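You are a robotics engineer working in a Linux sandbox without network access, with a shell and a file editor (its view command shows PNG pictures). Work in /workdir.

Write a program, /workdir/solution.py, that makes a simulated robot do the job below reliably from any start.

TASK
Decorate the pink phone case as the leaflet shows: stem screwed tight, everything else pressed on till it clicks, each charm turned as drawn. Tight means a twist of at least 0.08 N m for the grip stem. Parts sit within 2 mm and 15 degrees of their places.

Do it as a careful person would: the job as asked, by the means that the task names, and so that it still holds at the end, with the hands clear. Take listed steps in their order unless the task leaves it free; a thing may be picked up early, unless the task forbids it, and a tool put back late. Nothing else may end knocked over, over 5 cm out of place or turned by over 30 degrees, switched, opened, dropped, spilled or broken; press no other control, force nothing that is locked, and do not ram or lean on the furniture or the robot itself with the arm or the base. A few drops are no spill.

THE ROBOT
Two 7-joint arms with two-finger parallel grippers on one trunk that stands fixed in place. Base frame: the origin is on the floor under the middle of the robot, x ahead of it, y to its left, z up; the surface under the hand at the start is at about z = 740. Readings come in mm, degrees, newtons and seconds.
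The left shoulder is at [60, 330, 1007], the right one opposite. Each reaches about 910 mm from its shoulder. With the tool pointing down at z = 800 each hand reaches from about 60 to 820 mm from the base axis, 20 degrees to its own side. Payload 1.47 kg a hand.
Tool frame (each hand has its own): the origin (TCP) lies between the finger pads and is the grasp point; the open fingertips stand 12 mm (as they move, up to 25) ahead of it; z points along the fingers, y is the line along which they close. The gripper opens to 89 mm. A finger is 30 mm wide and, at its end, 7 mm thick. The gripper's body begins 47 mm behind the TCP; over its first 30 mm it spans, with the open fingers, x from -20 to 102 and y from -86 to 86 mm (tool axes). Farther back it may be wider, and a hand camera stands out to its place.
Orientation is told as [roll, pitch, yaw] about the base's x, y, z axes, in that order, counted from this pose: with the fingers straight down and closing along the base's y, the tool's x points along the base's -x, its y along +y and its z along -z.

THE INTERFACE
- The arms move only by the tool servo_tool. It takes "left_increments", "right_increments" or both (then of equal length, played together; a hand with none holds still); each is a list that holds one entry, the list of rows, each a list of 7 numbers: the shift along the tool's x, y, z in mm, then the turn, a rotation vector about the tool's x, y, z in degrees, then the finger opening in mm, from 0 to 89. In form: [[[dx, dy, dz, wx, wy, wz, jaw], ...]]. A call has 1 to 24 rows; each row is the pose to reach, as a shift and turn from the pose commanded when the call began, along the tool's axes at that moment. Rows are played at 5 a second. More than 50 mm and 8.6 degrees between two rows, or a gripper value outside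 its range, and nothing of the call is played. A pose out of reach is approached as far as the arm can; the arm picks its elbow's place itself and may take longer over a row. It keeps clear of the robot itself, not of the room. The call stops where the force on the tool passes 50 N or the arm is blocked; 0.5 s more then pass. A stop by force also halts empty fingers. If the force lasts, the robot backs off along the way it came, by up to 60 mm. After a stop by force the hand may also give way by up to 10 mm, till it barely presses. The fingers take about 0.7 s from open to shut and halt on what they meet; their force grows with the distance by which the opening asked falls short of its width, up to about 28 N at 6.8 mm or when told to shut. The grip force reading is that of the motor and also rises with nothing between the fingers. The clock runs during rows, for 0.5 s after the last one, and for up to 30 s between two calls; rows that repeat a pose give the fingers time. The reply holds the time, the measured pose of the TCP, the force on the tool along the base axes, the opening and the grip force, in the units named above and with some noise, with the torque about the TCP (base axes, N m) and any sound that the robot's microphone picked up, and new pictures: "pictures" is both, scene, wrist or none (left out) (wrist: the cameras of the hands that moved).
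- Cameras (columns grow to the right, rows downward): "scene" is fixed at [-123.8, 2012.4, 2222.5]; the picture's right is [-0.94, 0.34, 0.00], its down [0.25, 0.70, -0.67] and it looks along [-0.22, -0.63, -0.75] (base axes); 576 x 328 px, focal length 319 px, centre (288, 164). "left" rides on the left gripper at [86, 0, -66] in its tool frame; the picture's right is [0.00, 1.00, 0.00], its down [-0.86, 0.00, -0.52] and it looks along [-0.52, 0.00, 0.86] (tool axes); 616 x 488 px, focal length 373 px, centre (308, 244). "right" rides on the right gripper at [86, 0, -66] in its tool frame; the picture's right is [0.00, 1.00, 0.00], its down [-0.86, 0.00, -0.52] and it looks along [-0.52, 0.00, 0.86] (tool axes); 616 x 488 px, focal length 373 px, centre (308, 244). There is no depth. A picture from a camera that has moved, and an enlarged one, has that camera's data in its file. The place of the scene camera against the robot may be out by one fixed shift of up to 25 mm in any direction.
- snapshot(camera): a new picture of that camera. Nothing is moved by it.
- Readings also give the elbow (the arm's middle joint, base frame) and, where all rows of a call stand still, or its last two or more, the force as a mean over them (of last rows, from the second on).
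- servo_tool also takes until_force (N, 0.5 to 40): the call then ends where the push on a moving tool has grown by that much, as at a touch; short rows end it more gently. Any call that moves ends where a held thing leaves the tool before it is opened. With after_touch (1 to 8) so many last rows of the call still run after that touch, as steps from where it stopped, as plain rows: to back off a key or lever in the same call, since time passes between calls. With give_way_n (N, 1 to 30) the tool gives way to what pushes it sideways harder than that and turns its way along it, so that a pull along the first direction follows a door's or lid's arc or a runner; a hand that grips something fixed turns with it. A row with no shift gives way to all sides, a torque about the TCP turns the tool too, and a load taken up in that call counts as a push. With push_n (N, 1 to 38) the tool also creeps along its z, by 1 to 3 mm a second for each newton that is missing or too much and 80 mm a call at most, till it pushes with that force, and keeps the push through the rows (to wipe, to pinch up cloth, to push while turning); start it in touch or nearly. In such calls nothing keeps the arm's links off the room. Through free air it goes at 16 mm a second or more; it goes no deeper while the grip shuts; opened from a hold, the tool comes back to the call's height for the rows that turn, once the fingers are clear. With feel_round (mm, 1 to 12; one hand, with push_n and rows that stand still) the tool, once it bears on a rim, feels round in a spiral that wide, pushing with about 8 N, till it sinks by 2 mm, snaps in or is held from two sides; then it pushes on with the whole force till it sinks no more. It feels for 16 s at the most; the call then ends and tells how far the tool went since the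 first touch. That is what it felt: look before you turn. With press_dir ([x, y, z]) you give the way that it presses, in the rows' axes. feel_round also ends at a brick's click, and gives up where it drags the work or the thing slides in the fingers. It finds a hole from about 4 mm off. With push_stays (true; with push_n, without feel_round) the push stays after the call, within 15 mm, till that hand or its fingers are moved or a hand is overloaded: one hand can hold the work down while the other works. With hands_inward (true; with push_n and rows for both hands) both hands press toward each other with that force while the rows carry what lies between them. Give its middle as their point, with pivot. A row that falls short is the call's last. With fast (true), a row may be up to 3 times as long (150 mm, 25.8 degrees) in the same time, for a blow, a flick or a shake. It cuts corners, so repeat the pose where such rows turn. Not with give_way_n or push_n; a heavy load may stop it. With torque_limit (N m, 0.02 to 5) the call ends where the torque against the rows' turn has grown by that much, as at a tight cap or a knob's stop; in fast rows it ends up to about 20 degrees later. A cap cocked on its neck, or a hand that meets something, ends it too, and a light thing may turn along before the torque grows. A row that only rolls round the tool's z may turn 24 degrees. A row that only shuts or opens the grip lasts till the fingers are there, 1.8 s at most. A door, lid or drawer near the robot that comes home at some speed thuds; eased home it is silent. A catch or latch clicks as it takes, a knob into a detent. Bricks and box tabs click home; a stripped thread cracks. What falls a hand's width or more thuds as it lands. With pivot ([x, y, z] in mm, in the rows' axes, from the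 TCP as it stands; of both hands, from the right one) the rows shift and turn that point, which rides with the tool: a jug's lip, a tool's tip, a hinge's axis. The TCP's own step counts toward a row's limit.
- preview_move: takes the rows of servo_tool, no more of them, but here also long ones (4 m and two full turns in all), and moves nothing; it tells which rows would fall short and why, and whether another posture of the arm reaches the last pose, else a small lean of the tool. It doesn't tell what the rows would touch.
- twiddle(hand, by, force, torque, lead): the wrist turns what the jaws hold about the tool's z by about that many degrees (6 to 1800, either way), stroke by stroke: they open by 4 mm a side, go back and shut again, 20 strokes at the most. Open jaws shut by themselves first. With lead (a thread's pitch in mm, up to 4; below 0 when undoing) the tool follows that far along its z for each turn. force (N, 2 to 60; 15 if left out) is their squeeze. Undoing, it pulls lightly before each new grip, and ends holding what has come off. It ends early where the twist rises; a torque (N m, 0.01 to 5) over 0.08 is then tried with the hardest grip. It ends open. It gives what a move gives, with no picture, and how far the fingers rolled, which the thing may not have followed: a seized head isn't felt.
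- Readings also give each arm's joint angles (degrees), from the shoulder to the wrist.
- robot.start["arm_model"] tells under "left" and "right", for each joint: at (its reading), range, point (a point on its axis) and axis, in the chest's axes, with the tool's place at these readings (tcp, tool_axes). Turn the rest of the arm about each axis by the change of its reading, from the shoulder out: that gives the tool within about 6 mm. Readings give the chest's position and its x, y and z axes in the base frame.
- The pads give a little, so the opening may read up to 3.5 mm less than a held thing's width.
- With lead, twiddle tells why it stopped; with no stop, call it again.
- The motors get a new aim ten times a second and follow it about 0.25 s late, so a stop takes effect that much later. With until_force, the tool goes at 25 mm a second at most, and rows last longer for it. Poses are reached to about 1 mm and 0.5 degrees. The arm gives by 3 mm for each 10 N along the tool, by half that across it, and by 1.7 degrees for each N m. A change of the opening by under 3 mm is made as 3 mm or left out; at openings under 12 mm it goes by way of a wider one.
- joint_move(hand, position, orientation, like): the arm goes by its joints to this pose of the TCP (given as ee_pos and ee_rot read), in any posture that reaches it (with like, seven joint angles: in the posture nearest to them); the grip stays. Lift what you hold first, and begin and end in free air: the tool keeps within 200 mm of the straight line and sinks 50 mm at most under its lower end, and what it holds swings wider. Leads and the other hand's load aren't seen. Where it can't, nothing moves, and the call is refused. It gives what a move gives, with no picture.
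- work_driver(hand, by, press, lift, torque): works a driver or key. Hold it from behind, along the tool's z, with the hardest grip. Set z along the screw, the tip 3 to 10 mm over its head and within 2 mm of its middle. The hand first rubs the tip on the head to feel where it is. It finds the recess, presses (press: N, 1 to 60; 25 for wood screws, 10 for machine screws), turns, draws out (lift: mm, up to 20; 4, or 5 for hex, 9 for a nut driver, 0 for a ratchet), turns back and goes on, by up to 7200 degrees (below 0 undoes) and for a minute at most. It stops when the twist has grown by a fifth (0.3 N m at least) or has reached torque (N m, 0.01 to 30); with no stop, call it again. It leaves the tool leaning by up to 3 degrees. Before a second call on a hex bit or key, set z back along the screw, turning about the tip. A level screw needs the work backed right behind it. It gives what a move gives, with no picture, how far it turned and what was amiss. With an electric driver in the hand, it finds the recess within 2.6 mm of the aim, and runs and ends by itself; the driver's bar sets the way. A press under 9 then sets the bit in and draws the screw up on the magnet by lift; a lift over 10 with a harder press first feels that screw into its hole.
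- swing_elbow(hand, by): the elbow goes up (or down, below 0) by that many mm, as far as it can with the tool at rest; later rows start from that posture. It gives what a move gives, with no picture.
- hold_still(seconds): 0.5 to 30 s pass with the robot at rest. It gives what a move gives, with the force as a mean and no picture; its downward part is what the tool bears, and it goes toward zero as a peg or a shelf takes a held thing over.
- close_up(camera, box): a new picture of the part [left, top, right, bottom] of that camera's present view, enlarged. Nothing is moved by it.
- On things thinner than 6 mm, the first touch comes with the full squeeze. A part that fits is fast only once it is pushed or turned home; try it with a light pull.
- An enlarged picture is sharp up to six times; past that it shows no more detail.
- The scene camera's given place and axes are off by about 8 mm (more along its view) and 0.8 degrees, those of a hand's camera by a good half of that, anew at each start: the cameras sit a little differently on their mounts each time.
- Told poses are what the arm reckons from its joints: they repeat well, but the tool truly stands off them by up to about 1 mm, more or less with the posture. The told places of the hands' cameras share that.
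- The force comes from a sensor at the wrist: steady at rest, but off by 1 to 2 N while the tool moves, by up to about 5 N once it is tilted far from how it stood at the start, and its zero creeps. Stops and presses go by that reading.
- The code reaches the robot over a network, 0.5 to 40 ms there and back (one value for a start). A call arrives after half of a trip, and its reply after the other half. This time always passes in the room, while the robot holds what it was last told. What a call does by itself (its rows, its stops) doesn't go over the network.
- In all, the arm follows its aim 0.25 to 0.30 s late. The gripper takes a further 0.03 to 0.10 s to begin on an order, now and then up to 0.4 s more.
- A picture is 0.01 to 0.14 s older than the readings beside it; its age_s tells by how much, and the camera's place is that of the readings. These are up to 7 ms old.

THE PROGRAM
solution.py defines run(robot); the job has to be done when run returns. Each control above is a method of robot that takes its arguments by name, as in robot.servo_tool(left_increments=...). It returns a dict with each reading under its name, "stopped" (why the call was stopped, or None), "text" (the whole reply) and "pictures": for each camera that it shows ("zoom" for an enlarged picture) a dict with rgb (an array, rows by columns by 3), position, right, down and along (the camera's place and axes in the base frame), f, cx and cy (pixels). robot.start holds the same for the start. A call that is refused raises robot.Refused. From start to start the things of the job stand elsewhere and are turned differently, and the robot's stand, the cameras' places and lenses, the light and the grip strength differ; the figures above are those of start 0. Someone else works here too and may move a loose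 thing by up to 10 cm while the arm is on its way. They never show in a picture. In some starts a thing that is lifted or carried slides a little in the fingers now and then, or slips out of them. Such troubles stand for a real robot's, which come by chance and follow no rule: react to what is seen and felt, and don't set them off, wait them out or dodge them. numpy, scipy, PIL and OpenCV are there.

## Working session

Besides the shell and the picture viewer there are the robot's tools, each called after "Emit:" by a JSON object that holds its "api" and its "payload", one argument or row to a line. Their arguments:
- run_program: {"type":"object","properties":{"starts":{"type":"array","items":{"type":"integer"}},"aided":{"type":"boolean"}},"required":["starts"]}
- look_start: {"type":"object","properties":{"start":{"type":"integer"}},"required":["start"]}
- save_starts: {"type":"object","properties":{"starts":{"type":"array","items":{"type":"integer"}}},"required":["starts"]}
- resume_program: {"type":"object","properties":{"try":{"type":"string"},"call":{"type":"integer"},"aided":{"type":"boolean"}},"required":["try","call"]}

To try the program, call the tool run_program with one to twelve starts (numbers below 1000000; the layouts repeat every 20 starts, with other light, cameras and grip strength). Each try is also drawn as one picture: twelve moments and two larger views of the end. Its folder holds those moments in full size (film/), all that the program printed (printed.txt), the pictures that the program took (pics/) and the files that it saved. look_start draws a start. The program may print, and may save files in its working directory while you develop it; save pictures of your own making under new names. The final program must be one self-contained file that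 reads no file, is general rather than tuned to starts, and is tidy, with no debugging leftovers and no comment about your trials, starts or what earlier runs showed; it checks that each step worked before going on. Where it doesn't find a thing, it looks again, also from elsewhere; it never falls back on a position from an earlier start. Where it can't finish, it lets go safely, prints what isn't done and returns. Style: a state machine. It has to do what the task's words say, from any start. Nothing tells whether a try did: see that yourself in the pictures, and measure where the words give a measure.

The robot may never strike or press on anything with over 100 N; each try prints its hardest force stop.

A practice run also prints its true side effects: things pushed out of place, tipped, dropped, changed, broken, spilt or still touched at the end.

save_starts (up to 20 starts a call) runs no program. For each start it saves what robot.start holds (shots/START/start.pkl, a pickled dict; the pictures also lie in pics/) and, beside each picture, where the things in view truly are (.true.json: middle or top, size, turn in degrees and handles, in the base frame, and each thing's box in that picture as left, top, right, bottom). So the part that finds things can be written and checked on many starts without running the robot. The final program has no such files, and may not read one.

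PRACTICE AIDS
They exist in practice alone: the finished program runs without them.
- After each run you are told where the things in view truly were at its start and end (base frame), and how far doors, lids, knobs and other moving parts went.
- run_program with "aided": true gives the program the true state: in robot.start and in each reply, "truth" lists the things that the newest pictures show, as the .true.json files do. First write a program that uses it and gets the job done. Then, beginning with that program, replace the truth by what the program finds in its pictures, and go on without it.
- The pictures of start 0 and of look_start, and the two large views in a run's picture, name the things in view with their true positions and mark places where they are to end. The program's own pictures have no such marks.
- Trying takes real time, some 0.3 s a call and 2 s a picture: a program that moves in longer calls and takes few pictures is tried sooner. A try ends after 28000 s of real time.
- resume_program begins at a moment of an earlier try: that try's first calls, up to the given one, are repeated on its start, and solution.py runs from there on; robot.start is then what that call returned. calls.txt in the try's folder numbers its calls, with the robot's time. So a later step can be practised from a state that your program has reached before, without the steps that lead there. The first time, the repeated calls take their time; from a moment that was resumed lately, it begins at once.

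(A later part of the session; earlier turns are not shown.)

```bash
cd /workdir; ls runs/031_start18 | head -80; cat dev/trace.py; cat dev/scramble.py; cat dev/m.py
```

```text
calls.txt
f041_stem_inspect.jpg
f045_stem_grasp.jpg
f057_stem_inspect.jpg
f069_stem_inspect.jpg
f074_stem_grasp.jpg
f097_stem_inspect.jpg
f102_stem_grasp.jpg
f107_stem_grasp.jpg
f121_stem_grasp.jpg
f135_stem_grasp.jpg
f160_stem_inspect.jpg
f165_stem_grasp.jpg
f170_stem_grasp.jpg
f185_stem_grasp.jpg
f198_stem_grasp.jpg
f225_stem_inspect.jpg
f233_stem_grasp.jpg
f238_stem_grasp.jpg
f251_stem_grasp.jpg
f265_stem_grasp.jpg
f290_stem_inspect.jpg
f296_stem_grasp.jpg
f301_stem_grasp.jpg
f315_stem_grasp.jpg
f328_stem_grasp.jpg
f353_stem_inspect.jpg
f358_stem_grasp.jpg
f363_stem_grasp.jpg
f376_stem_grasp.jpg
f389_stem_grasp.jpg
f415_stem_inspect.jpg
f423_stem_grasp.jpg
f428_stem_grasp.jpg
f441_stem_grasp.jpg
f454_stem_grasp.jpg
film
film.png
pics
printed.txt
solution.py
trace.txt


# ---- dev tracing
import pickle,time,traceback,builtins
np.set_printoptions(suppress=True,linewidth=200,precision=2)
_LOG=open('trace.txt','w'); _J=[None]; _T={}; _N=[0]; _DATA=[]
def L(*a): builtins.print('%6.1f'%(_J[0].hands[0].latest['t'] if _J[0] else 0),*a,file=_LOG,flush=True)
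def print(*a): L('PRINT',*a); builtins.print(*a)
def _tn(n): return {'stem':'grip stem','guard':'camera guard','disc':'grip disc'}.get(n,n+' charm')
_note=Hand.note
def note(self,r):
    _note(self,r); _N[0]+=1
    t=r.get('truth')
    if t:
        if isinstance(t,dict): t=t['things']
        _T.update({x['name']:x for x in t})
    if not r.get('pictures'):
        tx=r['text']; h=[l.strip().replace('the force on the tool changed by as much as was asked; the commanded pose now lies on the row\'s line, as far along as the tool got','UF')[:200] for l in tx.split('\n') if not l.startswith(('left_','right_','chest','t:','left joints','right joints','truth'))]
        L('   #%d'%_N[0],self.side[0],self.pose.p,'w%.0f'%self.winding(self.pose),'E%.0f'%(unit(np.cross(UP,self.pose([0,0,-WRIST])-self.shoulder))@(self.read('elbow')-self.shoulder)),'F',self.force,'gap',self.gap,*h)
    return r
Hand.note=note
_fit=Fit.__init__; _FITS=[]
def fit_init(self,part,sights,*a,**k): _fit(self,part,sights,*a,**k); self.sights=sights; self.part=part; _FITS.append(self)
Fit.__init__=fit_init
def _show(tag):
    if not _FITS: return
    F=max((f for f in _FITS if f.sights[-1] is _FITS[-1].sights[-1]),key=lambda f:f.score); _FITS.clear(); part=F.part; t=_T.get(_tn(part.name))
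    e=''
    if t: e='err %s T%d'%(min((P(part.shape.middle)-t['centre'] for P in part.twins(F.pose,360)),key=np.linalg.norm).round(1),t['tilt'])
    L(' fit',tag,F.pose.p,'tilt %.1f yaw %.1f score %.0f out %.2f amiss %.2f'%(F.pose.tilt,heading(F.pose.R[:,0]),F.score,F.outline,F.amiss),e)
    ims=[]
    for s,k in zip(F.sights,F.slack):
        im=np.clip(s.view.rgb*1.4,0,255).astype(np.uint8); P=F.pose.shifted(k)
        pts,ac,ln,outer=part.shape.visible(P.inverse(s.view.camera.p))
        for u,o in zip(s.view.project(P(pts)),outer): cv2.circle(im,tuple(int(x*16) for x in u),30,(0,255,0) if o else (255,0,255),-1,16,4)
        cv2.putText(im,'%d %s %s'%(_N[0],part.name,tag),(5,30),0,0.9,(255,255,255),2); ims.append(im)
    cv2.imwrite('f%03d_%s_%s.jpg'%(_N[0],part.name,tag),np.hstack(ims)[...,::-1])
def _wrap(name,state):
    f=getattr(Job,name)
    def g(self,*a,**k):
        _J[0]=self; t0=time.process_time()
        if state: L('==',name,self.part.name if self.part else '')
        if name=='see_hold': h0=self.hand.held
        if name in('see_case','see_stem'): c0=self.hand.case
        try: r=f(self,*a,**k)
        except Trouble: raise
        except Exception: L(traceback.format_exc()); raise
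        finally:
            if name in('inspect','see_hold','see_stem','check','grasp') or state: _show(name)
        if name=='see_hold': L(' held',self.hand.held.p,'moved',self.hand.held.p-h0.p,'turn',turn_of(self.hand.held.R@h0.R.T))
        if name in('see_case','see_stem'): L(' case',self.hand.case.p,'moved',self.hand.case(self.part.seat)-c0(self.part.seat),'yaw %.2f'%heading(self.hand.case.R[:,0]))
        if name=='calibrate': L(' mount',a[0].mount.p-CAMERA_MOUNT.p,'case',a[0].case.p)
        if name=='decide' and self.plan: p=self.plan; L(' plan',p.hand.side,'('+p.then.__name__[:4]+',%.0f,%.0f,%.0f)'%(heading(p.grip.tool.R[:,1]),angle_between(p.grip.tool.R[:,2],-UP),(p.grip.tool.inverse(self.part.shape.middle))[0]),'w %.1f'%p.grip.width,'pick',np.array(p.hand.posture(p.source@p.grip.tool)).round(),'put',np.array(p.hand.posture(p.target@p.grip.tool)).round(),'cpu %.1f'%(time.process_time()-t0))
        if name=='check' and _tn(self.part.name) in _T: L(' TRUTH',_T[_tn(self.part.name)],'seat',self.bench.seat(self.part).p)
        return r
    g.__name__=name; setattr(Job,name,g)
for _n in 'survey find decide pick carry gauge insert screw release check recover finish tamp set_down nudge hand_over put_aside reseat'.split():
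    if hasattr(Job,_n): _wrap(_n,True)
for _n in 'inspect see_hold see_case see_stem calibrate grasp'.split():
    if hasattr(Job,_n): _wrap(_n,False)

def _hw(name):
    f=getattr(Hand,name)
    def g(self,*a,**k):
        r=f(self,*a,**k); J=_J[0]
        if self.held and J.plan and J.plan.then==J.gauge: L(' >',name,a[0] if name!='touch' else '',((self.pose@self.held).p-J.aim().p).round(1),J.sounds or '')
        return r
    setattr(Hand,name,g)
for _n in('touch','press','push'): _hw(_n)

# ---- dev: drop every part once on its way, to practise the recovery
_carry=Job.carry; _dropped=set(); _RNG=[None]
def carry(self):
    hand=self.hand
    if _RNG[0] is None: _RNG[0]=np.random.default_rng(int(abs(self.robot.start['pictures']['left']['rgb'].astype(int).sum()))%100000+SEED)
    rng=_RNG[0]
    if self.part in _dropped or self.plan.then!=self.gauge or self.part.name in SKIP: return _carry(self)
    _dropped.add(self.part); self.bench.poses.pop(self.part,None)
    hand.move(hand.command.raised(12),4)
    goal=(self.plan.target@self.plan.grip.tool).raised(HOVER+5); s=rng.uniform(0.05,0.95); a=hand.command
    way=unit((goal.p-a.p)*[1,1,0]); speed=rng.uniform(*SPEED)
    p=a.p+s*(goal.p-a.p)-way*speed*0.6; p[2]=max(a.p[2]+8,818)+rng.uniform(0,15)
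    if abs(p[0]-self.bench.case.p[0])<190 and abs(p[1]-self.bench.case.p[1])<150: p[2]+=10
    R=turn(rng.normal(0,TILT,3)*[1,1,0])@a.R
    if not hand.reaches(Pose(R,p)): R=a.R
    self.go(hand,Pose(R,p))
    d=hand.command.R.T@way*speed*0.2; hand.jaw=hand.gap+16
    hand.play([(d*k,(0,0,0),0 if k<3 else hand.jaw) for k in range(1,7)]); hand.track(afresh=True); hand.set_jaw(0)
    raise Trouble('DROPPED v%.0f'%speed)
Job.carry=carry
import sys,cv2,numpy as np
cols=int(sys.argv[1]); ims=[]
for f in sys.argv[2:]:
    im=cv2.imread(f); n=max(1,round(im.shape[1]/im.shape[0]/1.26)); w=im.shape[1]//n
    ims+=[cv2.resize(im[:,k*w:(k+1)*w],(400,317),interpolation=cv2.INTER_AREA) for k in range(n)]
while len(ims)%cols: ims.append(ims[0]*0)
cv2.imwrite('/workdir/tmp/a.png',np.vstack([np.hstack(ims[i:i+cols]) for i in range(0,len(ims),cols)]))
```

```bash
cd /workdir; head -c 9000 runs/031_start18/trace.txt
```

```text
   0.0 == survey 
   1.2    #1 l [ 340.2  190.1 1100. ] w27 E41 F [ 0.2  0.1 -0.4] gap 88.8
   2.7    #3 r [ 339.9 -189.5 1099.9] w333 E-40 F [-0.1  0.2 -0.1] gap 88.8
   4.0    #5 l [ 430.   129.9 1120.1] w32 E-3 F [-0.2  0.2  0.3] gap 88.8
   5.1    #7 r [ 430.6 -130.  1120.2] w328 E4 F [ 0.   0.3 -0.4] gap 88.8
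   9.4    #9 r [ 339.7 -399.9 1018.8] w260 E-29 F [0. 0. 0.] gap 88.8
  10.3    #10 r [ 340.1 -399.6 1019.8] w259 E-4 F [ 0.  -0.1  0. ] gap 88.8
  13.3    #11 l [621.  -69.  911.1] w56 E5 F [ 0.1 -0.3 -0.1] gap 88.8
  15.1    #13 l [651.8  39.2 869. ] w42 E7 F [-0.1 -0.4 -0.2] gap 88.8
  18.2    #15 l [639.4 -17.8 855.4] w121 E-14 F [ 0.1 -0.1 -0.2] gap 88.8
  19.6    #17 l [602.1 -59.6 896.1] w130 E-11 F [ 0.2  0.1 -0.2] gap 88.8
  22.7    #19 l [642.9 -30.2 891.3] w192 E-25 F [ 0.   0.  -0.2] gap 88.8
  24.4    #21 l [559.9 -18.6 868.5] w201 E-42 F [-0.1 -0.1  0. ] gap 88.8
  24.4  mount [  2.37   0.76 -11.32] case [639.26 -30.27 769.1 ]
  28.3    #23 l [ 339.7  400.9 1019.3] w201 E152 F [ 0.  -0.2 -0.1] gap 88.8
  30.0    #24 l [ 340.5  399.8 1019.9] w201 E0 F [-0.2 -0.1  0. ] gap 88.8
  33.6    #25 r [627.1 -65.3 912.4] w316 E-27 F [ 0.1  0.  -0.4] gap 88.8
  34.6    #26 r [628.1 -66.1 912.4] w315 E-27 F [-0.1  0.  -0.1] gap 88.8
  36.2    #28 r [631.2  -5.5 879.4] w316 E-20 F [ 0.  -0.1  0.2] gap 88.8
  39.3    #30 r [641.4 -32.7 865.2] w243 E-6 F [-0.2  0.1 -0.3] gap 88.8
  40.7    #32 r [612.9  13.8 904.6] w233 E-1 F [0.  0.  0.1] gap 88.8
  43.8    #34 r [649.9 -30.7 901.5] w173 E13 F [0.  0.1 0. ] gap 88.8
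  45.5    #36 r [563.1 -43.9 880.1] w166 E12 F [-0.1  0.4 -0.3] gap 88.8
  45.5  mount [-3.53 -3.58 -1.13] case [639.08 -30.2  769.04]
  45.5 == find stem
  48.3    #38 r [ 556.  -129.3  842.1] w161 E17 F [ 0.   0.1 -0.1] gap 88.8
  50.2    #40 r [ 567.4 -246.1  842.5] w176 E22 F [-0.1  0.2 -0.1] gap 88.8
  50.2  fit inspect [ 597.66 -180.56  752.67] tilt 2.7 yaw -2.6 score 46 out 0.83 amiss 0.02 err [-0.3 -0.2  0.7] T0
  50.2 == decide stem
  50.2  plan right (gaug,0,0,0) w 25.5 pick [482. 262.   1.] put [573. 262.   1.] cpu 0.2
  50.2 == pick stem
  54.9    #42 r [ 598.4 -180.2  810.3] w262 E-2 F [-0.1  0.2 -0.1] gap 33.6
  57.0    #44 r [ 598.2 -180.2  779.8] w262 E-2 F [-0.1  0.1 -0.1] gap 33.6
  58.4    #45 r [ 598.2 -180.2  779.9] w262 E-2 F [-0.2  0.1  0.1] gap 25.5
  58.4  fit grasp [ 598.12 -179.96  752.68] tilt 0.1 yaw 8.3 score 51 out 0.84 amiss 0.01 err [0.1 0.1 0.7] T0
  59.8    #46 r [ 598.2 -180.1  792.5] w262 E-2 F [ 0.  -0.1 -0.2] gap 25.5
  62.0    #47 r [ 606.7 -145.   831.5] w272 E-5 F [ 0.   0.1 -0.2] gap 25.5
  63.8    #48 r [635.9 -21.3 830.7] w260 E-10 F [-0.1  0.2 -0.3] gap 41.2
  65.3    #49 r [635.9 -21.2 830.7] w260 E-10 F [ 0.   0.  -0.3] gap 0.0
  65.3 PRINT stem: DROPPED v106
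  65.3 == recover stem
  66.1    #50 r [635.9 -21.2 830.7] w260 E-10 F [-0.1  0.  -0.2] gap 0.0
  67.5    #51 r [635.8 -21.2 830.7] w260 E-10 F [ 0.   0.2 -0.3] gap 3.9
  69.3    #52 r [636.1 -24.2 842.6] w260 E-10 F [ 0.1  0.4 -0.1] gap 3.9
  71.2    #53 r [636.1 -23.8 871. ] w259 E-10 F [-0.2  0.1 -0.3] gap 3.9
  71.2 == find stem
  72.6    #54 r [587.  -66.8 840.3] w258 E-8 F [ 0.1  0.2 -0.3] gap 88.8
  74.5    #56 r [703.7 -50.1 839.9] w259 E-5 F [-0.1  0.1 -0.1] gap 88.8
  74.5  fit inspect [671.15  -8.48 767.11] tilt 33.5 yaw -4.8 score -547 out 0.33 amiss 0.98 err [ 54.  132.3  21.9] T124
  78.3    #58 r [ 588.2  -88.9 1035.2] w328 E-23 F [-0.2 -0.2 -0.2] gap 88.8
  80.3    #60 r [ 581.2   58.6 1022.3] w319 E-26 F [ 0.   0.1 -0.3] gap 88.8
  83.0    #62 r [ 680.5 -110.1  838.4] w312 E-22 F [0.  0.2 0. ] gap 88.8
  84.9    #64 r [ 618.5 -209.2  838.3] w320 E-24 F [ 0.2  0.1 -0.2] gap 88.8
  88.7    #66 r [ 676.2 -183.7  838. ] w261 E-5 F [-0.3  0.3 -0.2] gap 88.8
  90.5    #68 r [ 558.6 -180.5  837.9] w259 E-6 F [-0.1  0.2 -0.2] gap 88.8
  90.5  fit inspect [ 611.7  -148.55  756.09] tilt 125.3 yaw -59.5 score 12 out 0.76 amiss 0.03 err [0.1 0.  1. ] T124
  90.5 == decide stem
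  90.5  plan right (set_,132,126,0) w 25.5 pick [481.  29.   1.] put [454.  46.   1.] cpu 2.8
  90.5 == pick stem
 100.5    #70 r [ 598.1 -146.6  813. ] w71 E56 F [-0.3  0.3 -0.2] gap 33.1
 102.5    #71 r [ 607.3 -138.9  807. ] w29 E82 F [0.  0.2 0. ] gap 33.1
 104.5    #73 r [ 611.1 -142.2  777.7] w29 E84 F [-0.4  0.   0. ] gap 33.1
 105.9    #74 r [ 611.1 -142.2  777.6] w29 E84 F [-0.4  0.   0. ] gap 25.5
 105.9  fit grasp [ 611.37 -148.98  756.08] tilt 124.9 yaw -58.4 score 39 out 0.76 amiss 0.01 err [-0.3 -0.3  1.1] T125
 105.9 == carry stem
 107.3    #75 r [ 611.4 -142.1  789.5] w29 E83 F [-0.1  0.1 -0.3] gap 25.5
 108.5    #76 r [ 611.2 -141.8  789.6] w29 E20 F [ 0.   0.4 -0.1] gap 25.5 right hand out of reach, approached as far as the arm can: row 1
 114.0    #77 r [479.7  33.7 824.8] w43 E11 F [ 0.   0.6 -0.5] gap 25.5
 116.7    #78 r [438.4  89.7 811.7] w51 E10 F [-0.4  0.9 -0.5] gap 25.5
 116.7 == set_down stem
 118.9    #79 r [438.1  89.8 778.3] w47 E13 F [-0.1  0.5 -0.6] gap 25.5
 119.8    #80 r [438.1  89.7 778.4] w47 E13 F [-0.4  0.9 -0.7] gap 25.5
 120.8    #81 r [438.1  89.7 778.4] w47 E13 F [-0.1  0.7 -0.5] gap 25.5
 121.8    #82 r [438.2  89.6 777.6] w46 E13 F [-0.3  1.1 -0.4] gap 25.5
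 124.5    #83 r [439.   90.3 769. ] w45 E14 F [ 0.   0.9 -0.1] gap 25.5 stopped in row 11 (right hand): UF
 125.8    #84 r [439.   90.3 769. ] w45 E14 F [-0.1  1.  -0.5] gap 29.9
 127.4    #85 r [429.8  89.8 776.6] w46 E12 F [-0.2  0.7 -0.7] gap 29.9
 129.3    #86 r [429.2  90.  805.2] w50 E9 F [-0.4  0.7 -0.8] gap 29.9
 129.3 == find stem
 133.7    #87 r [ 337.6 -399.3 1020.2] w100 E-192 F [0. 0. 0.] gap 88.8
 134.7    #88 r [ 340.4 -399.7 1020.3] w99 E-189 F [ 0.  -0.1 -0.2] gap 88.8
 136.6    #89 r [ 340.  -399.7 1019.7] w100 E1 F [0.  0.3 0.1] gap 88.8
 139.6    #90 l [416.1 150.5 827.1] w210 E-5 F [ 0.  -0.3  0.1] gap 88.8
 141.5    #92 l [413.8  33.3 827.4] w226 E25 F [ 0.2 -0.2  0. ] gap 88.8
 144.9    #94 l [384.   82.9 826.3] w285 E7 F [ 0.2 -0.5  0. ] gap 88.8
 146.8    #96 l [483.6  20.7 826.7] w282 E37 F [ 0.1 -0.1  0.1] gap 88.8
 146.8  fit inspect [458.06  90.   757.87] tilt 179.0 yaw -179.6 score 239 out 0.87 amiss 0.01 err [ 0.1  0.1 -0.1] T180
 146.8 == decide stem
 146.8  plan left (hand,90,180,0) w 8.0 pick [389. 266.   1.] put [436. 268.   1.] cpu 0.1
 146.8 == pick stem
 150.2    #98 l [458.4  90.2 812.8] w267 E27 F [ 0.  -0.1  0. ] gap 13.6
 152.2    #100 l [458.   90.4 787.2] w267 E32 F [ 0.2 -0.1  0.1] gap 13.6
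 153.9    #101 l [458.1  90.2 783.3] w267 E33 F [ 0.1 -0.4  0.4] gap 13.6 stopped in row 6 (left hand): UF
 155.5    #102 l [458.   90.3 783.3] w267 E33 F [ 0.2 -0.1  0.1] gap 7.6
 155.5  fit grasp [458.24  90.39 757.88] tilt 179.6 yaw 55.4 score 65 out 0.87 amiss 0.01 err [ 0.2  0.4 -0.1] T180
 155.5 == carry stem
 156.9    #103 l [457.6  90.7 795.5] w267 E30 F [-0.1 -0.2 -0.2] gap 7.6
 161.4    #104 l [508.9  10.3 930.4] w273 E82 F [-0.4 -0.4  0.3] gap 7.6
 161.4 == hand_over stem
 165.1    #105 r [ 509.5 -133.1  931.6] w177 E16 F [ 0.3  1.7 -0.9] gap 33.6
 166.9    #106 r [508.8 -72.8 931.4] w177 E10 F [ 0.5  1.5 -1. ] gap 33.6
 166.9  fit grasp [509.18 -14.8  931.06] tilt 89.4 yaw -179.3 score -89 out 0.64 amiss 0.41 err [0.2 0.2 0.1] T90
 168.3    #108 r [508.8 -72.8 931.3] w177 E10 F [ 0.6  1.5 -0.8] gap 45.5
 172.3    #109 r [ 508.6 -153.3  931.3] w177 E16 F [ 0.5  1.4 -1. ] gap 45.5
 173.3    #110 r [ 508.5 -153.1  931.3] w177 E16 F [ 0.6  1.4 -1. ] gap 45.5
 173.3 PRINT stem: it is no longer where it was
 173.3 == recover stem
 174.1    #111 l [509.1  10.3 930.4] w273 E82 F [-0.7 -0.8 -0.2] gap 7.6
 175.7    #112 l [509.5  14.  930.7] w273 E81 F [-0.6 -0.8  0.1] gap 7.6
 177.3    #113 l [509.   14.2 950.1] w275 E76 F [-0.6 -0.6  0.2] gap 7.6
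 177.3 == carry stem
 178.6    #114 l [509.3  14.1 962.7] w276 E71 F [-0.6 -0.6  0.3] gap 7.6
 182.4    #115 r [ 341.  -400.7 1020.7] w177 E-24 F [ 0.1  0.1 -0.2] gap 88.8
 183.3    #116 r [ 340.2 -399.9 1019.4] w177 E-4 F [ 0.   0.4 -0.3] gap 88.8
 184.4    #117 l [509.1  14.  962.6] w276 E48 F [-0.5 -0.6  0.1] gap 7.6 left hand out of reach, approached as far as the arm can: row 1
 186.0    #118 l [508.4  10.3 930.5] w273 E56 F [-0.7 -1.   0.5] gap 7.6
 186.0 == hand_over stem
 189.8    #119 r [ 509.2 -133.6  932.8] w177 E7 F [ 0.4  1.5 -1.1] gap 33.6
 191.6    #120 r [508.6 -73.1 931.2] w177 E1 F [ 0.1  1.5 -0.9] gap 33.6
 191.6  fit grasp [508.68 -14.8  930.82] tilt 89.5 yaw -179.4 score -121 out 0.65 amiss 0.53 err [-0.3  0.2 -0.1] T90
 193.1    #122 r [508.6 -73.2 931.2] w177 E1 F [ 0.4  1.6 -0.8] gap 45.5
 197.1    #123 r [ 509.1 -153.   932.4] w176 E7 F [ 0.3  1.6 -1. ] gap 45.5
 198.0    #124 r [ 509.1 -152.9  932.3] w176 E7 F [ 0.3  1.5 -0.7] gap 45.5
 198.0 PRINT stem: it is no longer where it was
 198.0 == recover stem
 198.8    #125 l [508.7  10.2 930.5] w273 E56 F [-0.7 -0.7  0.1] gap 7.6
 200.4    #126 l [508.5  14.4 930.4] w273 E56 F [-0.7 -0.8  0.3] gap 7.6
 202.0    #127 l [508.4  14.7 950.3] w275 E51 F [-0.6 -0.9  0.4] gap 7.6
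 202.0
```

```bash
cd /workdir; python dev/m.py 3 runs/031_start18/f107_stem_grasp.jpg runs/031_start18/f121_stem_grasp.jpg runs/031_start18/f170_stem_grasp.jpg runs/031_start18/f238_stem_grasp.jpg runs/031_start18/f301_stem_grasp.jpg runs/031_start18/f363_stem_grasp.jpg; grep "fit grasp" runs/031_start18/trace.txt runs/031_start3/trace.txt | grep -E "T(89|90|91)" | head -40
```

```text
runs/031_start18/trace.txt: 166.9  fit grasp [509.18 -14.8  931.06] tilt 89.4 yaw -179.3 score -89 out 0.64 amiss 0.41 err [0.2 0.2 0.1] T90
runs/031_start18/trace.txt: 191.6  fit grasp [508.68 -14.8  930.82] tilt 89.5 yaw -179.4 score -121 out 0.65 amiss 0.53 err [-0.3  0.2 -0.1] T90
runs/031_start18/trace.txt: 216.0  fit grasp [509.08 -15.4  931.24] tilt 89.4 yaw -179.3 score -125 out 0.63 amiss 0.53 err [ 0.1 -0.4  0.3] T90
runs/031_start18/trace.txt: 286.9  fit grasp [509.55 -15.1  930.61] tilt 90.3 yaw 179.9 score -136 out 0.67 amiss 0.61 err [-0.4 -0.1  0.6] T90
runs/031_start18/trace.txt: 312.6  fit grasp [509.21 -15.3  931.15] tilt 90.3 yaw 179.7 score -137 out 0.64 amiss 0.60 err [ 0.2 -0.3  0.1] T89
runs/031_start18/trace.txt: 336.4  fit grasp [508.92 -15.8  930.86] tilt 90.0 yaw -179.9 score -144 out 0.69 amiss 0.65 err [-0.1  0.2 -0.1] T89
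runs/031_start18/trace.txt: 412.8  fit grasp [508.95 -14.81 930.64] tilt 90.5 yaw -179.9 score -154 out 0.57 amiss 0.63 err [-0.   0.2  0.6] T91
runs/031_start18/trace.txt: 436.2  fit grasp [509.01 -15.51 930.62] tilt 90.7 yaw -180.0 score -143 out 0.59 amiss 0.58 err [0.  0.5 0.5] T91
runs/031_start18/trace.txt: 460.6  fit grasp [509.04 -15.31 930.84] tilt 90.7 yaw -180.0 score -136 out 0.60 amiss 0.57 err [ 0.  -0.3  0.8] T91
runs/031_start18/trace.txt: 533.3  fit grasp [509.44 -14.71 931.67] tilt 90.0 yaw 179.7 score -138 out 0.61 amiss 0.57 err [-0.6  0.3  0.7] T90
runs/031_start18/trace.txt: 557.7  fit grasp [509.   -14.71 930.98] tilt 89.9 yaw -179.8 score -126 out 0.62 amiss 0.52 err [ 0.   0.3 -0. ] T90
runs/031_start18/trace.txt: 581.4  fit grasp [508.65 -15.01 930.91] tilt 89.9 yaw -180.0 score -119 out 0.64 amiss 0.50 err [-0.3 -0.   0.9] T90
runs/031_start18/trace.txt: 649.5  fit grasp [508.92 -14.7  930.81] tilt 90.2 yaw 179.8 score -503 out 0.63 amiss 1.86 err [-0.1  0.3 -0.2] T90
runs/031_start18/trace.txt: 673.2  fit grasp [509.51 -15.51 930.59] tilt 90.5 yaw 179.6 score -490 out 0.66 amiss 1.83 err [-0.4  0.5  0.5] T91
runs/031_start18/trace.txt: 696.7  fit grasp [508.86 -15.61 930.37] tilt 90.6 yaw 179.6 score -486 out 0.66 amiss 1.82 err [-0.1  0.4  0.3] T91
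runs/031_start18/trace.txt: 767.1  fit grasp [509.02 -14.9  931.  ] tilt 90.1 yaw -179.8 score -171 out 0.62 amiss 0.71 err [ 0.   0.1 -0. ] T90
runs/031_start18/trace.txt: 790.7  fit grasp [508.77 -15.2  930.13] tilt 90.1 yaw -179.9 score -178 out 0.64 amiss 0.74 err [-0.2 -0.2  0.1] T90
runs/031_start18/trace.txt: 814.6  fit grasp [508.84 -15.   930.26] tilt 90.2 yaw -179.9 score -178 out 0.62 amiss 0.74 err [-0.1 -0.   0.2] T90
runs/031_start3/trace.txt: 202.4  fit grasp [408.54  60.29 931.39] tilt 89.8 yaw -179.8 score -277 out 0.72 amiss 1.11 err [-1.5  0.3  0.4] T90
runs/031_start3/trace.txt: 225.8  fit grasp [408.01  60.3  931.64] tilt 89.7 yaw -179.7 score -263 out 0.71 amiss 1.09 err [-1.   0.3  0.7] T90
runs/031_start3/trace.txt: 249.4  fit grasp [408.11  60.3  930.9 ] tilt 89.7 yaw -179.8 score -264 out 0.72 amiss 1.07 err [-1.9  0.3 -0.1] T90
runs/031_start3/trace.txt: 330.2  fit grasp [411.68  60.42 931.21] tilt 90.1 yaw 0.6 score -279 out 0.61 amiss 0.97 err [0.6 0.4 0.2] T89
runs/031_start3/trace.txt: 354.1  fit grasp [410.57  61.21 931.24] tilt 90.0 yaw 0.1 score -305 out 0.64 amiss 1.05 err [-0.4  0.2  0.2] T89
runs/031_start3/trace.txt: 380.8  fit grasp [410.81  59.91 931.49] tilt 90.0 yaw 0.1 score -312 out 0.64 amiss 1.09 err [-0.2 -0.1  0.5] T90
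runs/031_start3/trace.txt: 465.6  fit grasp [410.79  60.8  931.52] tilt 90.4 yaw 0.1 score -426 out 0.16 amiss 1.14 err [-2.2 -0.2 -3.5] T90
runs/031_start3/trace.txt: 489.2  fit grasp [410.69  60.3  930.66] tilt 90.3 yaw -0.1 score -435 out 0.19 amiss 1.21 err [-2.3 -0.7 -4.4] T90
runs/031_start3/trace.txt: 514.0  fit grasp [410.67  59.5  930.35] tilt 90.2 yaw -0.0 score -386 out 0.22 amiss 1.07 err [-2.3 -0.5 -3.7] T90
runs/031_start3/trace.txt: 601.2  fit grasp [408.65  60.51 931.89] tilt 89.9 yaw -0.2 score -12 out 0.72 amiss 0.02 err [-1.4  0.5  0.9] T90
runs/031_start3/trace.txt:1014.6  fit grasp [516.9  211.15 748.06] tilt 89.8 yaw 109.0 score 36 out 0.83 amiss 0.00 err [ 0.1 -0.1  0.4] T90
runs/031_start3/trace.txt:1509.5  fit grasp [465.72  26.93 745.44] tilt 89.4 yaw -24.7 score 38 out 0.78 amiss 0.02 err [-0.5  0.7  0.2] T89
runs/031_start3/trace.txt:1570.5  fit grasp [409.68  60.93 927.08] tilt 89.8 yaw -0.3 score 45 out 0.97 amiss 0.02 err [-0.9  1.   0.4] T90
runs/031_start3/trace.txt:1816.3  fit grasp [399.25 123.83 774.58] tilt 89.2 yaw 128.5 score 10 out 0.70 amiss 0.08 err [ 0.8  0.1 -1.4] T90
runs/031_start3/trace.txt:1881.3  fit grasp [411.73  59.89 927.56] tilt 89.9 yaw 175.9 score 32 out 0.95 amiss 0.01 err [-0.3 -0.2  0.6] T90
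runs/031_start3/trace.txt:2097.2  fit grasp [407.66  63.26 932.32] tilt 90.1 yaw 180.0 score 82 out 0.84 amiss 0.03 err [-1.3  0.5  0.3] T90
```

View /workdir/tmp/a.png

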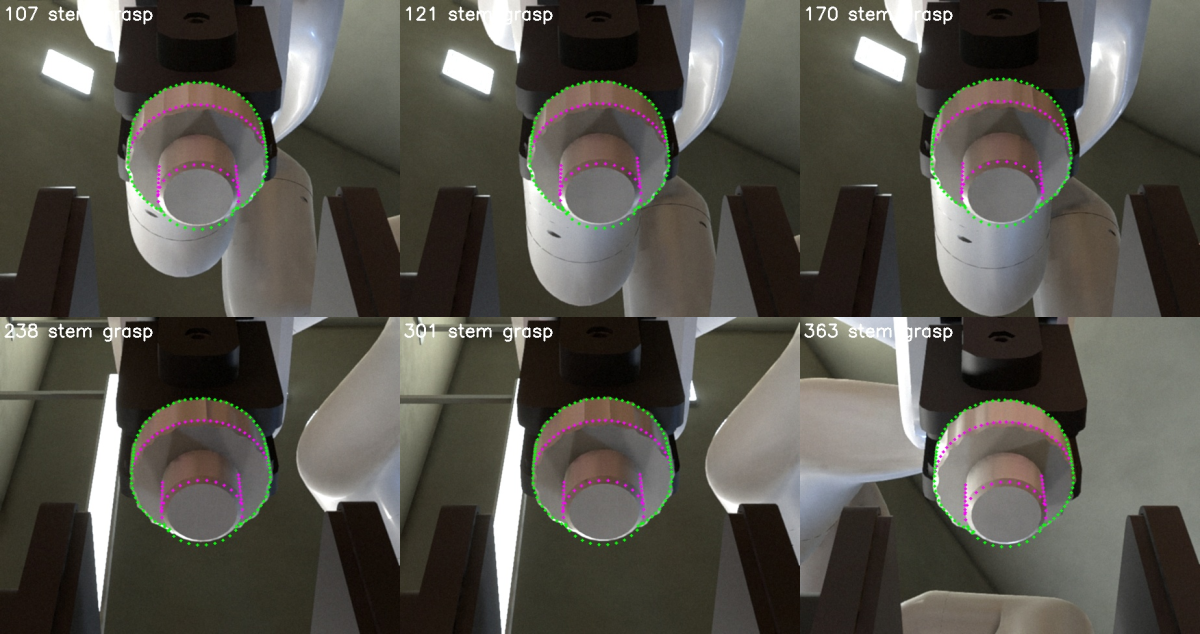

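```bash
cd /workdir; python dev/sum.py 031; grep -n "thud" runs/031_start9/trace.txt | head; awk '$1>45' runs/031_start9/trace.txt | head -90 | cut -c1-220
```

```text
##### 031_start15

44.7 stem: T2 r(gaug,0,0,0) !!DROPPED v104 RECOVER
69.3 stem: T52 T125 T2 r(gaug,0,0,0) =>z776 y-58 T0
223.2 guard: T0 r(gaug,0,0,-4) !!DROPPED v113 RECOVER
248.3 guard: T0 r(gaug,0,0,-0) =>z770 y91 T0
308.4 round: T1 l(gaug,0,0,0) !!DROPPED v123 RECOVER
341.2 round: T0 l(gaug,0,0,0) =>z771 y-88 T0
399.1 star: T0 l(gaug,90,0,-0) !!DROPPED v103 RECOVER
427.6 star: T179 l(hand,15,180,-1) HAND_OVER =>z771 y-89 T0
538.9 heart: T0 r(gaug,90,0,0) !!DROPPED v70 RECOVER
566.9 heart: T178 r(hand,120,180,-0) HAND_OVER =>z771 y-90 T0
665.7 square: T0 l(gaug,0,0,-4) !!DROPPED v61 RECOVER
690.8 square: T89 r(set_,180,75,-1) SET_DOWN
731.5 square: T33 l(gaug,0,0,-10) =>z771 y-91 T0
783.6 triangle: T1 r(gaug,-90,0,-0) !!DROPPED v116 RECOVER
812.7 triangle: T90 r(set_,-180,85,13) SET_DOWN
870.1 triangle: T40 l(set_,177,41,-13) SET_DOWN
914.4 triangle: T40 r(set_,64,40,-7) SET_DOWN
960.2 triangle: T1 r(gaug,-90,0,-0) =>z771 y30 T0
1012.9 hexagon: T1 l(gaug,90,0,-0) !!DROPPED v69 RECOVER
1048.7 hexagon: T89 l(set_,180,90,-12) SET_DOWN
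1089.8 hexagon: T30 l(gaug,90,30,11) =>z771 y-30 T0
1130.4 diamond: T1 r(gaug,-36,0,0) !!DROPPED v58 RECOVER
1163.1 diamond: T178 r(hand,165,180,-8) HAND_OVER =>z771 y-91 T0
1257.7 disc: T0 r(gaug,0,0,0) !!DROPPED v91 RECOVER
1290.3 disc: T127 T77 r(set_,-176,49,-0) SET_DOWN
1365.9 disc: T0 r(gaug,0,0,0) =>z787 y7 T0 FINISH !!The case is decorated.
##### 031_start18

45.5 stem: T2 r(gaug,0,0,0) !!DROPPED v106 RECOVER
71.2 stem: T33 T125 r(set_,132,126,0) SET_DOWN
129.3 stem: T179 l(hand,90,180,0) HAND_OVER !!it is no longer where it was RECOVER HAND_OVER !!it is no longer where it was RECOVER HAND_OVER !!it is no longer where it was RECOVER PUT_ASIDE SET_DOWN
253.4 stem: T179 l(hand,90,180,0) HAND_OVER !!it is no longer where it was RECOVER HAND_OVER !!it is no longer where it was RECOVER HAND_OVER !!it is no longer where it was RECOVER PUT_ASIDE SET_DOWN
375.8 stem: T179 l(hand,90,180,0) HAND_OVER !!it is no longer where it was RECOVER HAND_OVER !!it is no longer where it was RECOVER HAND_OVER !!it is no longer where it was RECOVER PUT_ASIDE SET_DOWN
498.5 stem: T179 l(hand,90,180,0) HAND_OVER !!it is no longer where it was RECOVER HAND_OVER !!it is no longer where it was RECOVER HAND_OVER !!it is no longer where it was RECOVER PUT_ASIDE SET_DOWN
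619.1 stem: T179 l(hand,90,180,0) HAND_OVER !!it is no longer where it was RECOVER HAND_OVER !!it is no longer where it was RECOVER HAND_OVER !!it is no longer where it was RECOVER PUT_ASIDE SET_DOWN
730.4 stem: T179 l(hand,90,180,0) HAND_OVER !!it is no longer where it was RECOVER HAND_OVER !!it is no longer where it was RECOVER HAND_OVER !!it is no longer where it was RECOVER PUT_ASIDE SET_DOWN
851.2 stem: FINISH !!stem, guard, round, star, heart, square, triangle, hexagon, diamond, disc
##### 031_start3

43.1 stem: T2 l(gaug,0,0,0) !!DROPPED v57 RECOVER
77.0 stem: T125 l(set_,37,145,-0) SET_DOWN
119.9 stem: T179 r(hand,90,180,0) !!it is no longer where it was RECOVER
151.3 stem: T179 l(hand,90,180,0) HAND_OVER !!it is no longer where it was RECOVER HAND_OVER !!it is no longer where it was RECOVER HAND_OVER !!it is no longer where it was RECOVER PUT_ASIDE SET_DOWN
285.8 stem: T178 r(hand,90,180,0) HAND_OVER !!it is no longer where it was RECOVER HAND_OVER !!it is no longer where it was RECOVER HAND_OVER !!it is no longer where it was RECOVER PUT_ASIDE SET_DOWN
415.2 stem: T178 r(hand,90,180,0) HAND_OVER !!it is no longer where it was RECOVER HAND_OVER !!it is no longer where it was RECOVER HAND_OVER !!it is no longer where it was RECOVER PUT_ASIDE SET_DOWN
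552.8 stem: T179 l(hand,90,180,0) HAND_OVER =>z776 y-71 T0
711.9 guard: T0 l(gaug,0,0,-0) !!DROPPED v73 RECOVER
746.7 guard: T32 r(set_,-88,32,1) SET_DOWN !!it slipped out of the fingers RECOVER
799.6 guard: T0 l(gaug,0,0,-0) =>z770 y-90 T0
856.5 round: T0 l(gaug,0,0,0) !!DROPPED v67 RECOVER
883.8 round: T28 l(gaug,0,0,-10) =>z771 y97 T0
953.3 star: T0 l(gaug,90,0,-0) !!DROPPED v112 RECOVER
979.2 star: T72 T89 l(set_,-142,90,-1) SET_DOWN
1035.2 star: T27 l(gaug,90,10,4) !!stopped in row 4 (left hand): the held thing left the tool; the commanded pose is now the measured one RECOVER
1062.4 star: T90 r(set_,-142,90,-0) SET_DOWN
1122.2 star: T27 l(gaug,-90,10,-4) =>z771 y-162 T0
1173.6 heart: T1 l(gaug,-90,0,-0) !!DROPPED v91 RECOVER
1215.5 heart: T30 r(gaug,0,0,7) =>z772 y-92 T0 TAMP =>z771 y-92 T0
1300.5 square: T1 l(gaug,0,0,-7) !!DROPPED v95 RECOVER
1332.8 square: T31 r(set_,3,40,6) SET_DOWN
1395.7 square: T32 l(gaug,0,0,10) =>z771 y-180 T0
1447.6 triangle: T1 l(gaug,90,0,0) !!DROPPED v63 RECOVER
1484.5 triangle: T90 r(set_,18,100,-2) SET_DOWN
1527.7 triangle: T179 l(hand,0,180,-3) HAND_OVER =>z771 y30 T0
1611.2 hexagon: T1 l(gaug,90,0,-0) !!DROPPED v93 RECOVER
1647.6 hexagon: T179 l(hand,30,180,0) HAND_OVER =>z771 y-90 T0
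1738.4 diamond: T2 r(gaug,-36,0,0) !!DROPPED v123 RECOVER
1765.2 diamond: T89 l(set_,54,116,17) SET_DOWN
1832.1 diamond: T179 r(hand,15,180,0) HAND_OVER =>z771 y-90 T0
1924.5 disc: T0 l(gaug,0,0,0) !!DROPPED v85 RECOVER
1949.5 disc: T176 T157 T139 r(set_,75,140,-4) SET_DOWN
2048.7 disc: T179 l(hand,90,180,0) HAND_OVER =>z787 y-144 T0 FINISH !!The case is decorated.
##### 031_start9

46.1 stem: T2 r(gaug,0,0,0) !!DROPPED v119 RECOVER
74.9 stem: T128 l(set_,-76,138,1) !!stopped in row 20 (left hand): the held thing left the tool; the commanded pose is now the measured one RECOVER **thud
141.7 stem: T55 T127 T121 T1 T124 T123 !!it is nowhere to be seen RECOVER
272.1 stem: T4 T123 T122 T127 T124 T1 T124 T121 !!it is nowhere to be seen RECOVER
410.1 stem: T54 T126 T123 T127 T121 T1 T124 T123 !!it is nowhere to be seen RECOVER
545.5 stem: T6 T124 T120 T127 T121 T3 T123 T122 !!it is nowhere to be seen RECOVER
676.9 stem: T5 T123 T120 T127 T121 T0 T123 T121 T21 !!it is nowhere to be seen RECOVER
808.4 stem: T55 T126 T121 T126 T121 T1 T124 T124 !!it is nowhere to be seen RECOVER
935.3 stem: T55 T127 T121 T126 T121 T2 T124 T123 !!it is nowhere to be seen RECOVER
1062.7 stem: T55 T127 T121 T126 T121 T1 T124 T122 !!it is nowhere to be seen RECOVER
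1193.7 stem: T2 T123 T121 T126 T121 T1 T123 T121 !!it is nowhere to be seen RECOVER
1328.0 stem: T54 T126 T121 T126 T122 T3 T124 T121 !!it is nowhere to be seen RECOVER
1457.7 stem: FINISH !!stem, guard, round, star, heart, square, triangle, hexagon, diamond, disc
83: 136.7    #91 l [431.9   6.8 824.1] w42 E29 F [ 0.  -0.8  0.1] gap 0.0 heard: thud
  46.1    #37 r [509.5 -35.4 870.7] w160 E6 F [ 0.1 -0.1  0.1] gap 88.8
  46.1  mount [ 1.52  4.71 -8.06] case [589.11 -30.2  768.88]
  46.1 == find stem
  48.7    #39 r [ 500.4 -121.9  834.1] w158 E11 F [ 0.1  0.  -0.2] gap 88.8
  50.6    #41 r [ 515.3 -238.5  834.1] w175 E10 F [-0.1  0.   0. ] gap 88.8
  50.6  fit inspect [ 547.96 -180.23  752.39] tilt 2.5 yaw -0.5 score 55 out 0.88 amiss 0.02 err [-0.   0.1  0.4] T0
  50.6 == decide stem
  50.6  plan right (gaug,0,0,0) w 25.5 pick [435. 302.   1.] put [529. 300.   1.] cpu 0.2
  50.6 == pick stem
  56.3    #43 r [ 548.1 -179.9  809.7] w303 E-4 F [ 0.1 -0.1  0. ] gap 33.5
  58.3    #45 r [ 548.3 -179.8  779.1] w303 E-4 F [ 0.1 -0.3 -0.1] gap 33.5
  59.3    #46 r [ 548.3 -179.8  779.3] w303 E-4 F [ 0.  -0.1 -0.1] gap 33.5
  60.2    #47 r [ 548.1 -180.   780.1] w302 E-4 F [ 0.2 -0.1 -0.2] gap 33.5
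  61.6    #48 r [ 548.1 -180.   780.2] w302 E-4 F [ 0.2 -0.1  0. ] gap 25.5
  61.6  fit grasp [ 548.27 -180.02  752.4 ] tilt 0.1 yaw 49.1 score 44 out 0.79 amiss 0.01 err [ 0.3 -0.   0.4] T0
  63.0    #49 r [ 548.5 -180.   792. ] w302 E-4 F [-0.1 -0.1 -0.2] gap 25.5
  65.8    #50 r [ 564.6 -111.3  839.4] w299 E-6 F [ 0.  -0.3  0. ] gap 25.5
  67.5    #51 r [598.4  27.3 840.3] w289 E-8 F [-0.1  0.1  0.1] gap 41.2
  69.1    #52 r [598.   27.1 839.6] w289 E-8 F [ 0.1 -0.2 -0.2] gap 0.0
  69.1 PRINT stem: DROPPED v119
  69.1 == recover stem
  69.9    #53 r [598.   27.1 839.6] w289 E-8 F [ 0.  -0.2 -0.2] gap 0.0
  71.2    #54 r [598.   27.1 839.6] w289 E-8 F [ 0.1 -0.2 -0.2] gap 4.0
  73.0    #55 r [601.   27.1 851.4] w289 E-7 F [ 0.  -0.1 -0.3] gap 4.0
  74.9    #56 r [600.6  27.8 879.1] w289 E-7 F [ 0.3 -0.2 -0.1] gap 4.0
  74.9 == find stem
  78.9    #57 r [ 339.9 -400.  1020.4] w260 E-54 F [ 0.1  0.  -0.3] gap 88.8
  80.0    #58 r [ 340.  -399.6 1019.6] w260 E-4 F [ 0.2 -0.3 -0.1] gap 88.8
  83.3    #59 l [557.7  88.2 847.9] w211 E34 F [-0.1 -0.3  0.1] gap 88.8
  84.3    #60 l [557.6  88.  846.8] w210 E34 F [ 0.  -0.2  0.2] gap 88.8
  86.1    #62 l [557.6 -28.9 847.4] w220 E42 F [ 0.  -0.1  0. ] gap 88.8
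  91.6    #64 l [ 507.4  -42.9 1024.5] w50 E79 F [ 0.2 -0.2 -0.1] gap 88.8
  93.0    #65 l [ 503.4  -44.7 1040.4] w36 E83 F [ 0.1 -0.3  0.1] gap 88.8
  94.2    #67 l [ 503.4  -44.6 1040.4] w36 E49 F [ 0.  -0.5 -0.1] gap 88.8 left hand out of reach, approached as far as the arm can: row 1
  96.2    #68 l [ 594.8   85.6 1039.4] w36 E41 F [ 0.  -0.4  0.1] gap 88.8
 100.0    #70 l [ 339.4  400.1 1020.5] w100 E-40 F [-0.1 -0.5  0.2] gap 88.8
 101.1    #71 l [ 340.4  400.3 1019.7] w100 E4 F [ 0.1 -0.4  0.2] gap 88.8
 104.3    #72 r [482.1 -80.3 847. ] w260 E-18 F [ 0.  -0.2 -0.1] gap 88.8
 106.1    #74 r [597.9 -54.5 847.3] w262 E-30 F [ 0.1 -0.1 -0.3] gap 88.8
 109.8    #76 r [559.5 -99.5 847.5] w321 E-49 F [ 0.  -0.1 -0.1] gap 88.8
 111.7    #78 r [594.6  12.1 847.4] w313 E-48 F [-0.1  0.  -0.3] gap 88.8
 111.7  fit inspect [532.17 -21.88 784.02] tilt 128.2 yaw 47.7 score 216 out 0.87 amiss 0.01 err [-0.  -0.6 -0.3] T128
 111.7 == decide stem
 111.7  plan left (set_,-76,138,1) w 19.8 pick [475.  73.   1.] put [380.  72.   1.] cpu 1.7
 111.7 == pick stem
 119.2    #80 r [ 340.4 -400.7 1019.7] w260 E19 F [ 0.   0.  -0.3] gap 88.8
 120.1    #81 r [ 339.9 -400.  1020. ] w260 E-5 F [ 0.   0.1 -0.3] gap 88.8
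 123.9    #82 l [529.7 -18.6 835.9] w73 E35 F [-0.2 -0.4  0.3] gap 27.5
 125.9    #84 l [532.7 -22.7 807. ] w73 E38 F [ 0.  -0.5  0.1] gap 27.5
 126.9    #85 l [532.6 -22.6 807. ] w73 E38 F [-0.1 -0.4  0.1] gap 27.5
 127.8    #86 l [532.6 -22.6 807. ] w73 E38 F [ 0.  -0.6  0.1] gap 27.5
 128.8    #87 l [532.6 -22.7 807. ] w73 E38 F [-0.2 -0.6  0.2] gap 27.5
 130.2    #88 l [532.6 -21.9 807.3] w73 E37 F [-0.1 -0.8  0.1] gap 20.0
 130.2  fit grasp [531.92 -21.74 784.02] tilt 128.3 yaw 48.0 score 65 out 0.78 amiss 0.02 err [-0.2 -0.4 -0.3] T127
 130.2 == carry stem
 131.5    #89 l [533.6 -22.3 818.9] w73 E36 F [ 0.  -0.7  0. ] gap 20.0
 135.9    #90 l [431.9   6.9 824.1] w42 E29 F [ 0.  -0.8  0.1] gap 0.0 stopped in row 20 (left hand): the held thing left the tool; the commanded pose is now the measured one
 135.9 PRINT stem: stopped in row 20 (left hand): the held thing left the tool; the commanded pose is now the measured one
 135.9 == recover stem
 136.7    #91 l [431.9   6.8 824.1] w42 E29 F [ 0.  -0.8  0.1] gap 0.0 heard: thud
 138.0    #92 l [431.8   6.8 824.1] w42 E29 F [ 0.  -0.9 -0.1] gap 4.0
 139.8    #93 l [424.1   7.4 833.2] w40 E26 F [ 0.1 -0.7  0.1] gap 4.0
 141.7    #94 l [424.3   7.5 861.1] w34 E18 F [ 0.  -0.7  0. ] gap 4.0
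 141.7 == find stem
 145.2    #95 l [462.7  68.2 846.9] w37 E12 F [ 0.4 -0.5  0. ] gap 88.8
 147.7    #97 l [ 385.1  -70.8 1041.4] w31 E24 F [ 0.  -0.6  0.1] gap 88.8
 149.7    #99 l [ 477.4   73.3 1041.6] w30 E12 F [ 0.2 -0.6  0.2] gap 88.8
 153.8    #101 l [ 340.4  400.2 1020.3] w100 E17 F [ 0.2 -0.7 -0.1] gap 88.8
 154.6    #102 l [ 340.5  400.1 1020.3] w100 E5 F [ 0.2 -0.5  0. ] gap 88.8
 158.2    #103 r [592.1 -59.4 829.2] w258 E-33 F [ 0.2  0.  -0.1] gap 88.8
 160.0    #105 r [708.6 -41.6 829.5] w258 E-18 F [0.3 0.  0. ] gap 88.8
 160.0  fit inspect [637.77  -8.49 785.83] tilt 55.0 yaw 14.7 score -863 out 0.34 amiss 0.77 err [392.  106.  778.8] T0
 165.3    #107 r [ 339.6 -400.2 1019.9] w258 E-5 F [ 0.5 -0.1 -0.2] gap 88.8
 166.0    #108 r [ 339.9 -400.1 1020.1] w258 E-5 F [ 0.6 -0.1 -0.1] gap 88.8
 169.6    #109 l [745.3 253.4 842.7] w186 E13 F [ 0.3 -0.7  0.2] gap 88.8
 170.6    #110 l [745.2 252.5 843.2] w186 E13 F [ 0.  -0.7 -0.2] gap 88.8
 172.4    #112 l [743.2 134.5 843.9] w196 E11 F [ 0.2 -0.6  0.1] gap 88.8
 177.8    #114 l [ 475.2  252.8 1055.5] w29 E-0 F [ 0.2 -0.7 -0.1] gap 88.8
 180.0    #116 l [ 670.3  230.6 1054.1] w36 E29 F [ 0.  -0.8  0.1] gap 88.8
 183.0    #118 l [ 473.5  -35.4 1054.9] w32 E53 F [ 0.2 -0.6 -0.1] gap 88.8
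 184.8    #120 l [ 615.8  -42.4 1043.3] w40 E26 F [ 0.3 -0.7  0. ] gap 88.8
 188.8    #122 l [ 340.   400.1 1020.4] w100 E-43 F [ 0.2 -0.8 -0.1] gap 88.8
 189.9    #123 l [ 339.8  400.  1019.3] w100 E5 F [ 0.  -0.7 -0.1] gap 88.8
 193.2    #124 r [ 465.9 -321.5 1041. ] w331 E-3 F [ 0.2 -0.1 -0.3] gap 88.8
 195.5    #126 r [ 666.7 -295.3 1039.3] w325 E9 F [ 0.5 -0.3  0.4] gap 88.8
 198.0    #128 r [ 597.  -255.3  832.7] w322 E8 F [ 0.  -0.2 -0.1] gap 88.8
 199.8    #130 r [ 663.  -158.4  833.4] w314 E7 F [ 0.3 -0.3 -0.3] gap 88.8
 199.8  fit inspect [ 604.49 -183.01  751.01] tilt 127.1 yaw 135.6 score -240 out 0.21 amiss 0.21 err [355.5 -71.6 735.8] T0
 204.6    #132 r [ 339.6 -399.2 1020.3] w260 E-53 F [ 0.3  0.  -0.1] gap 88.8
 205.7    #133 r [ 340.  -399.9 1019.8] w260 E-4 F [ 0.2 -0.1 -0.1] gap 88.8
```

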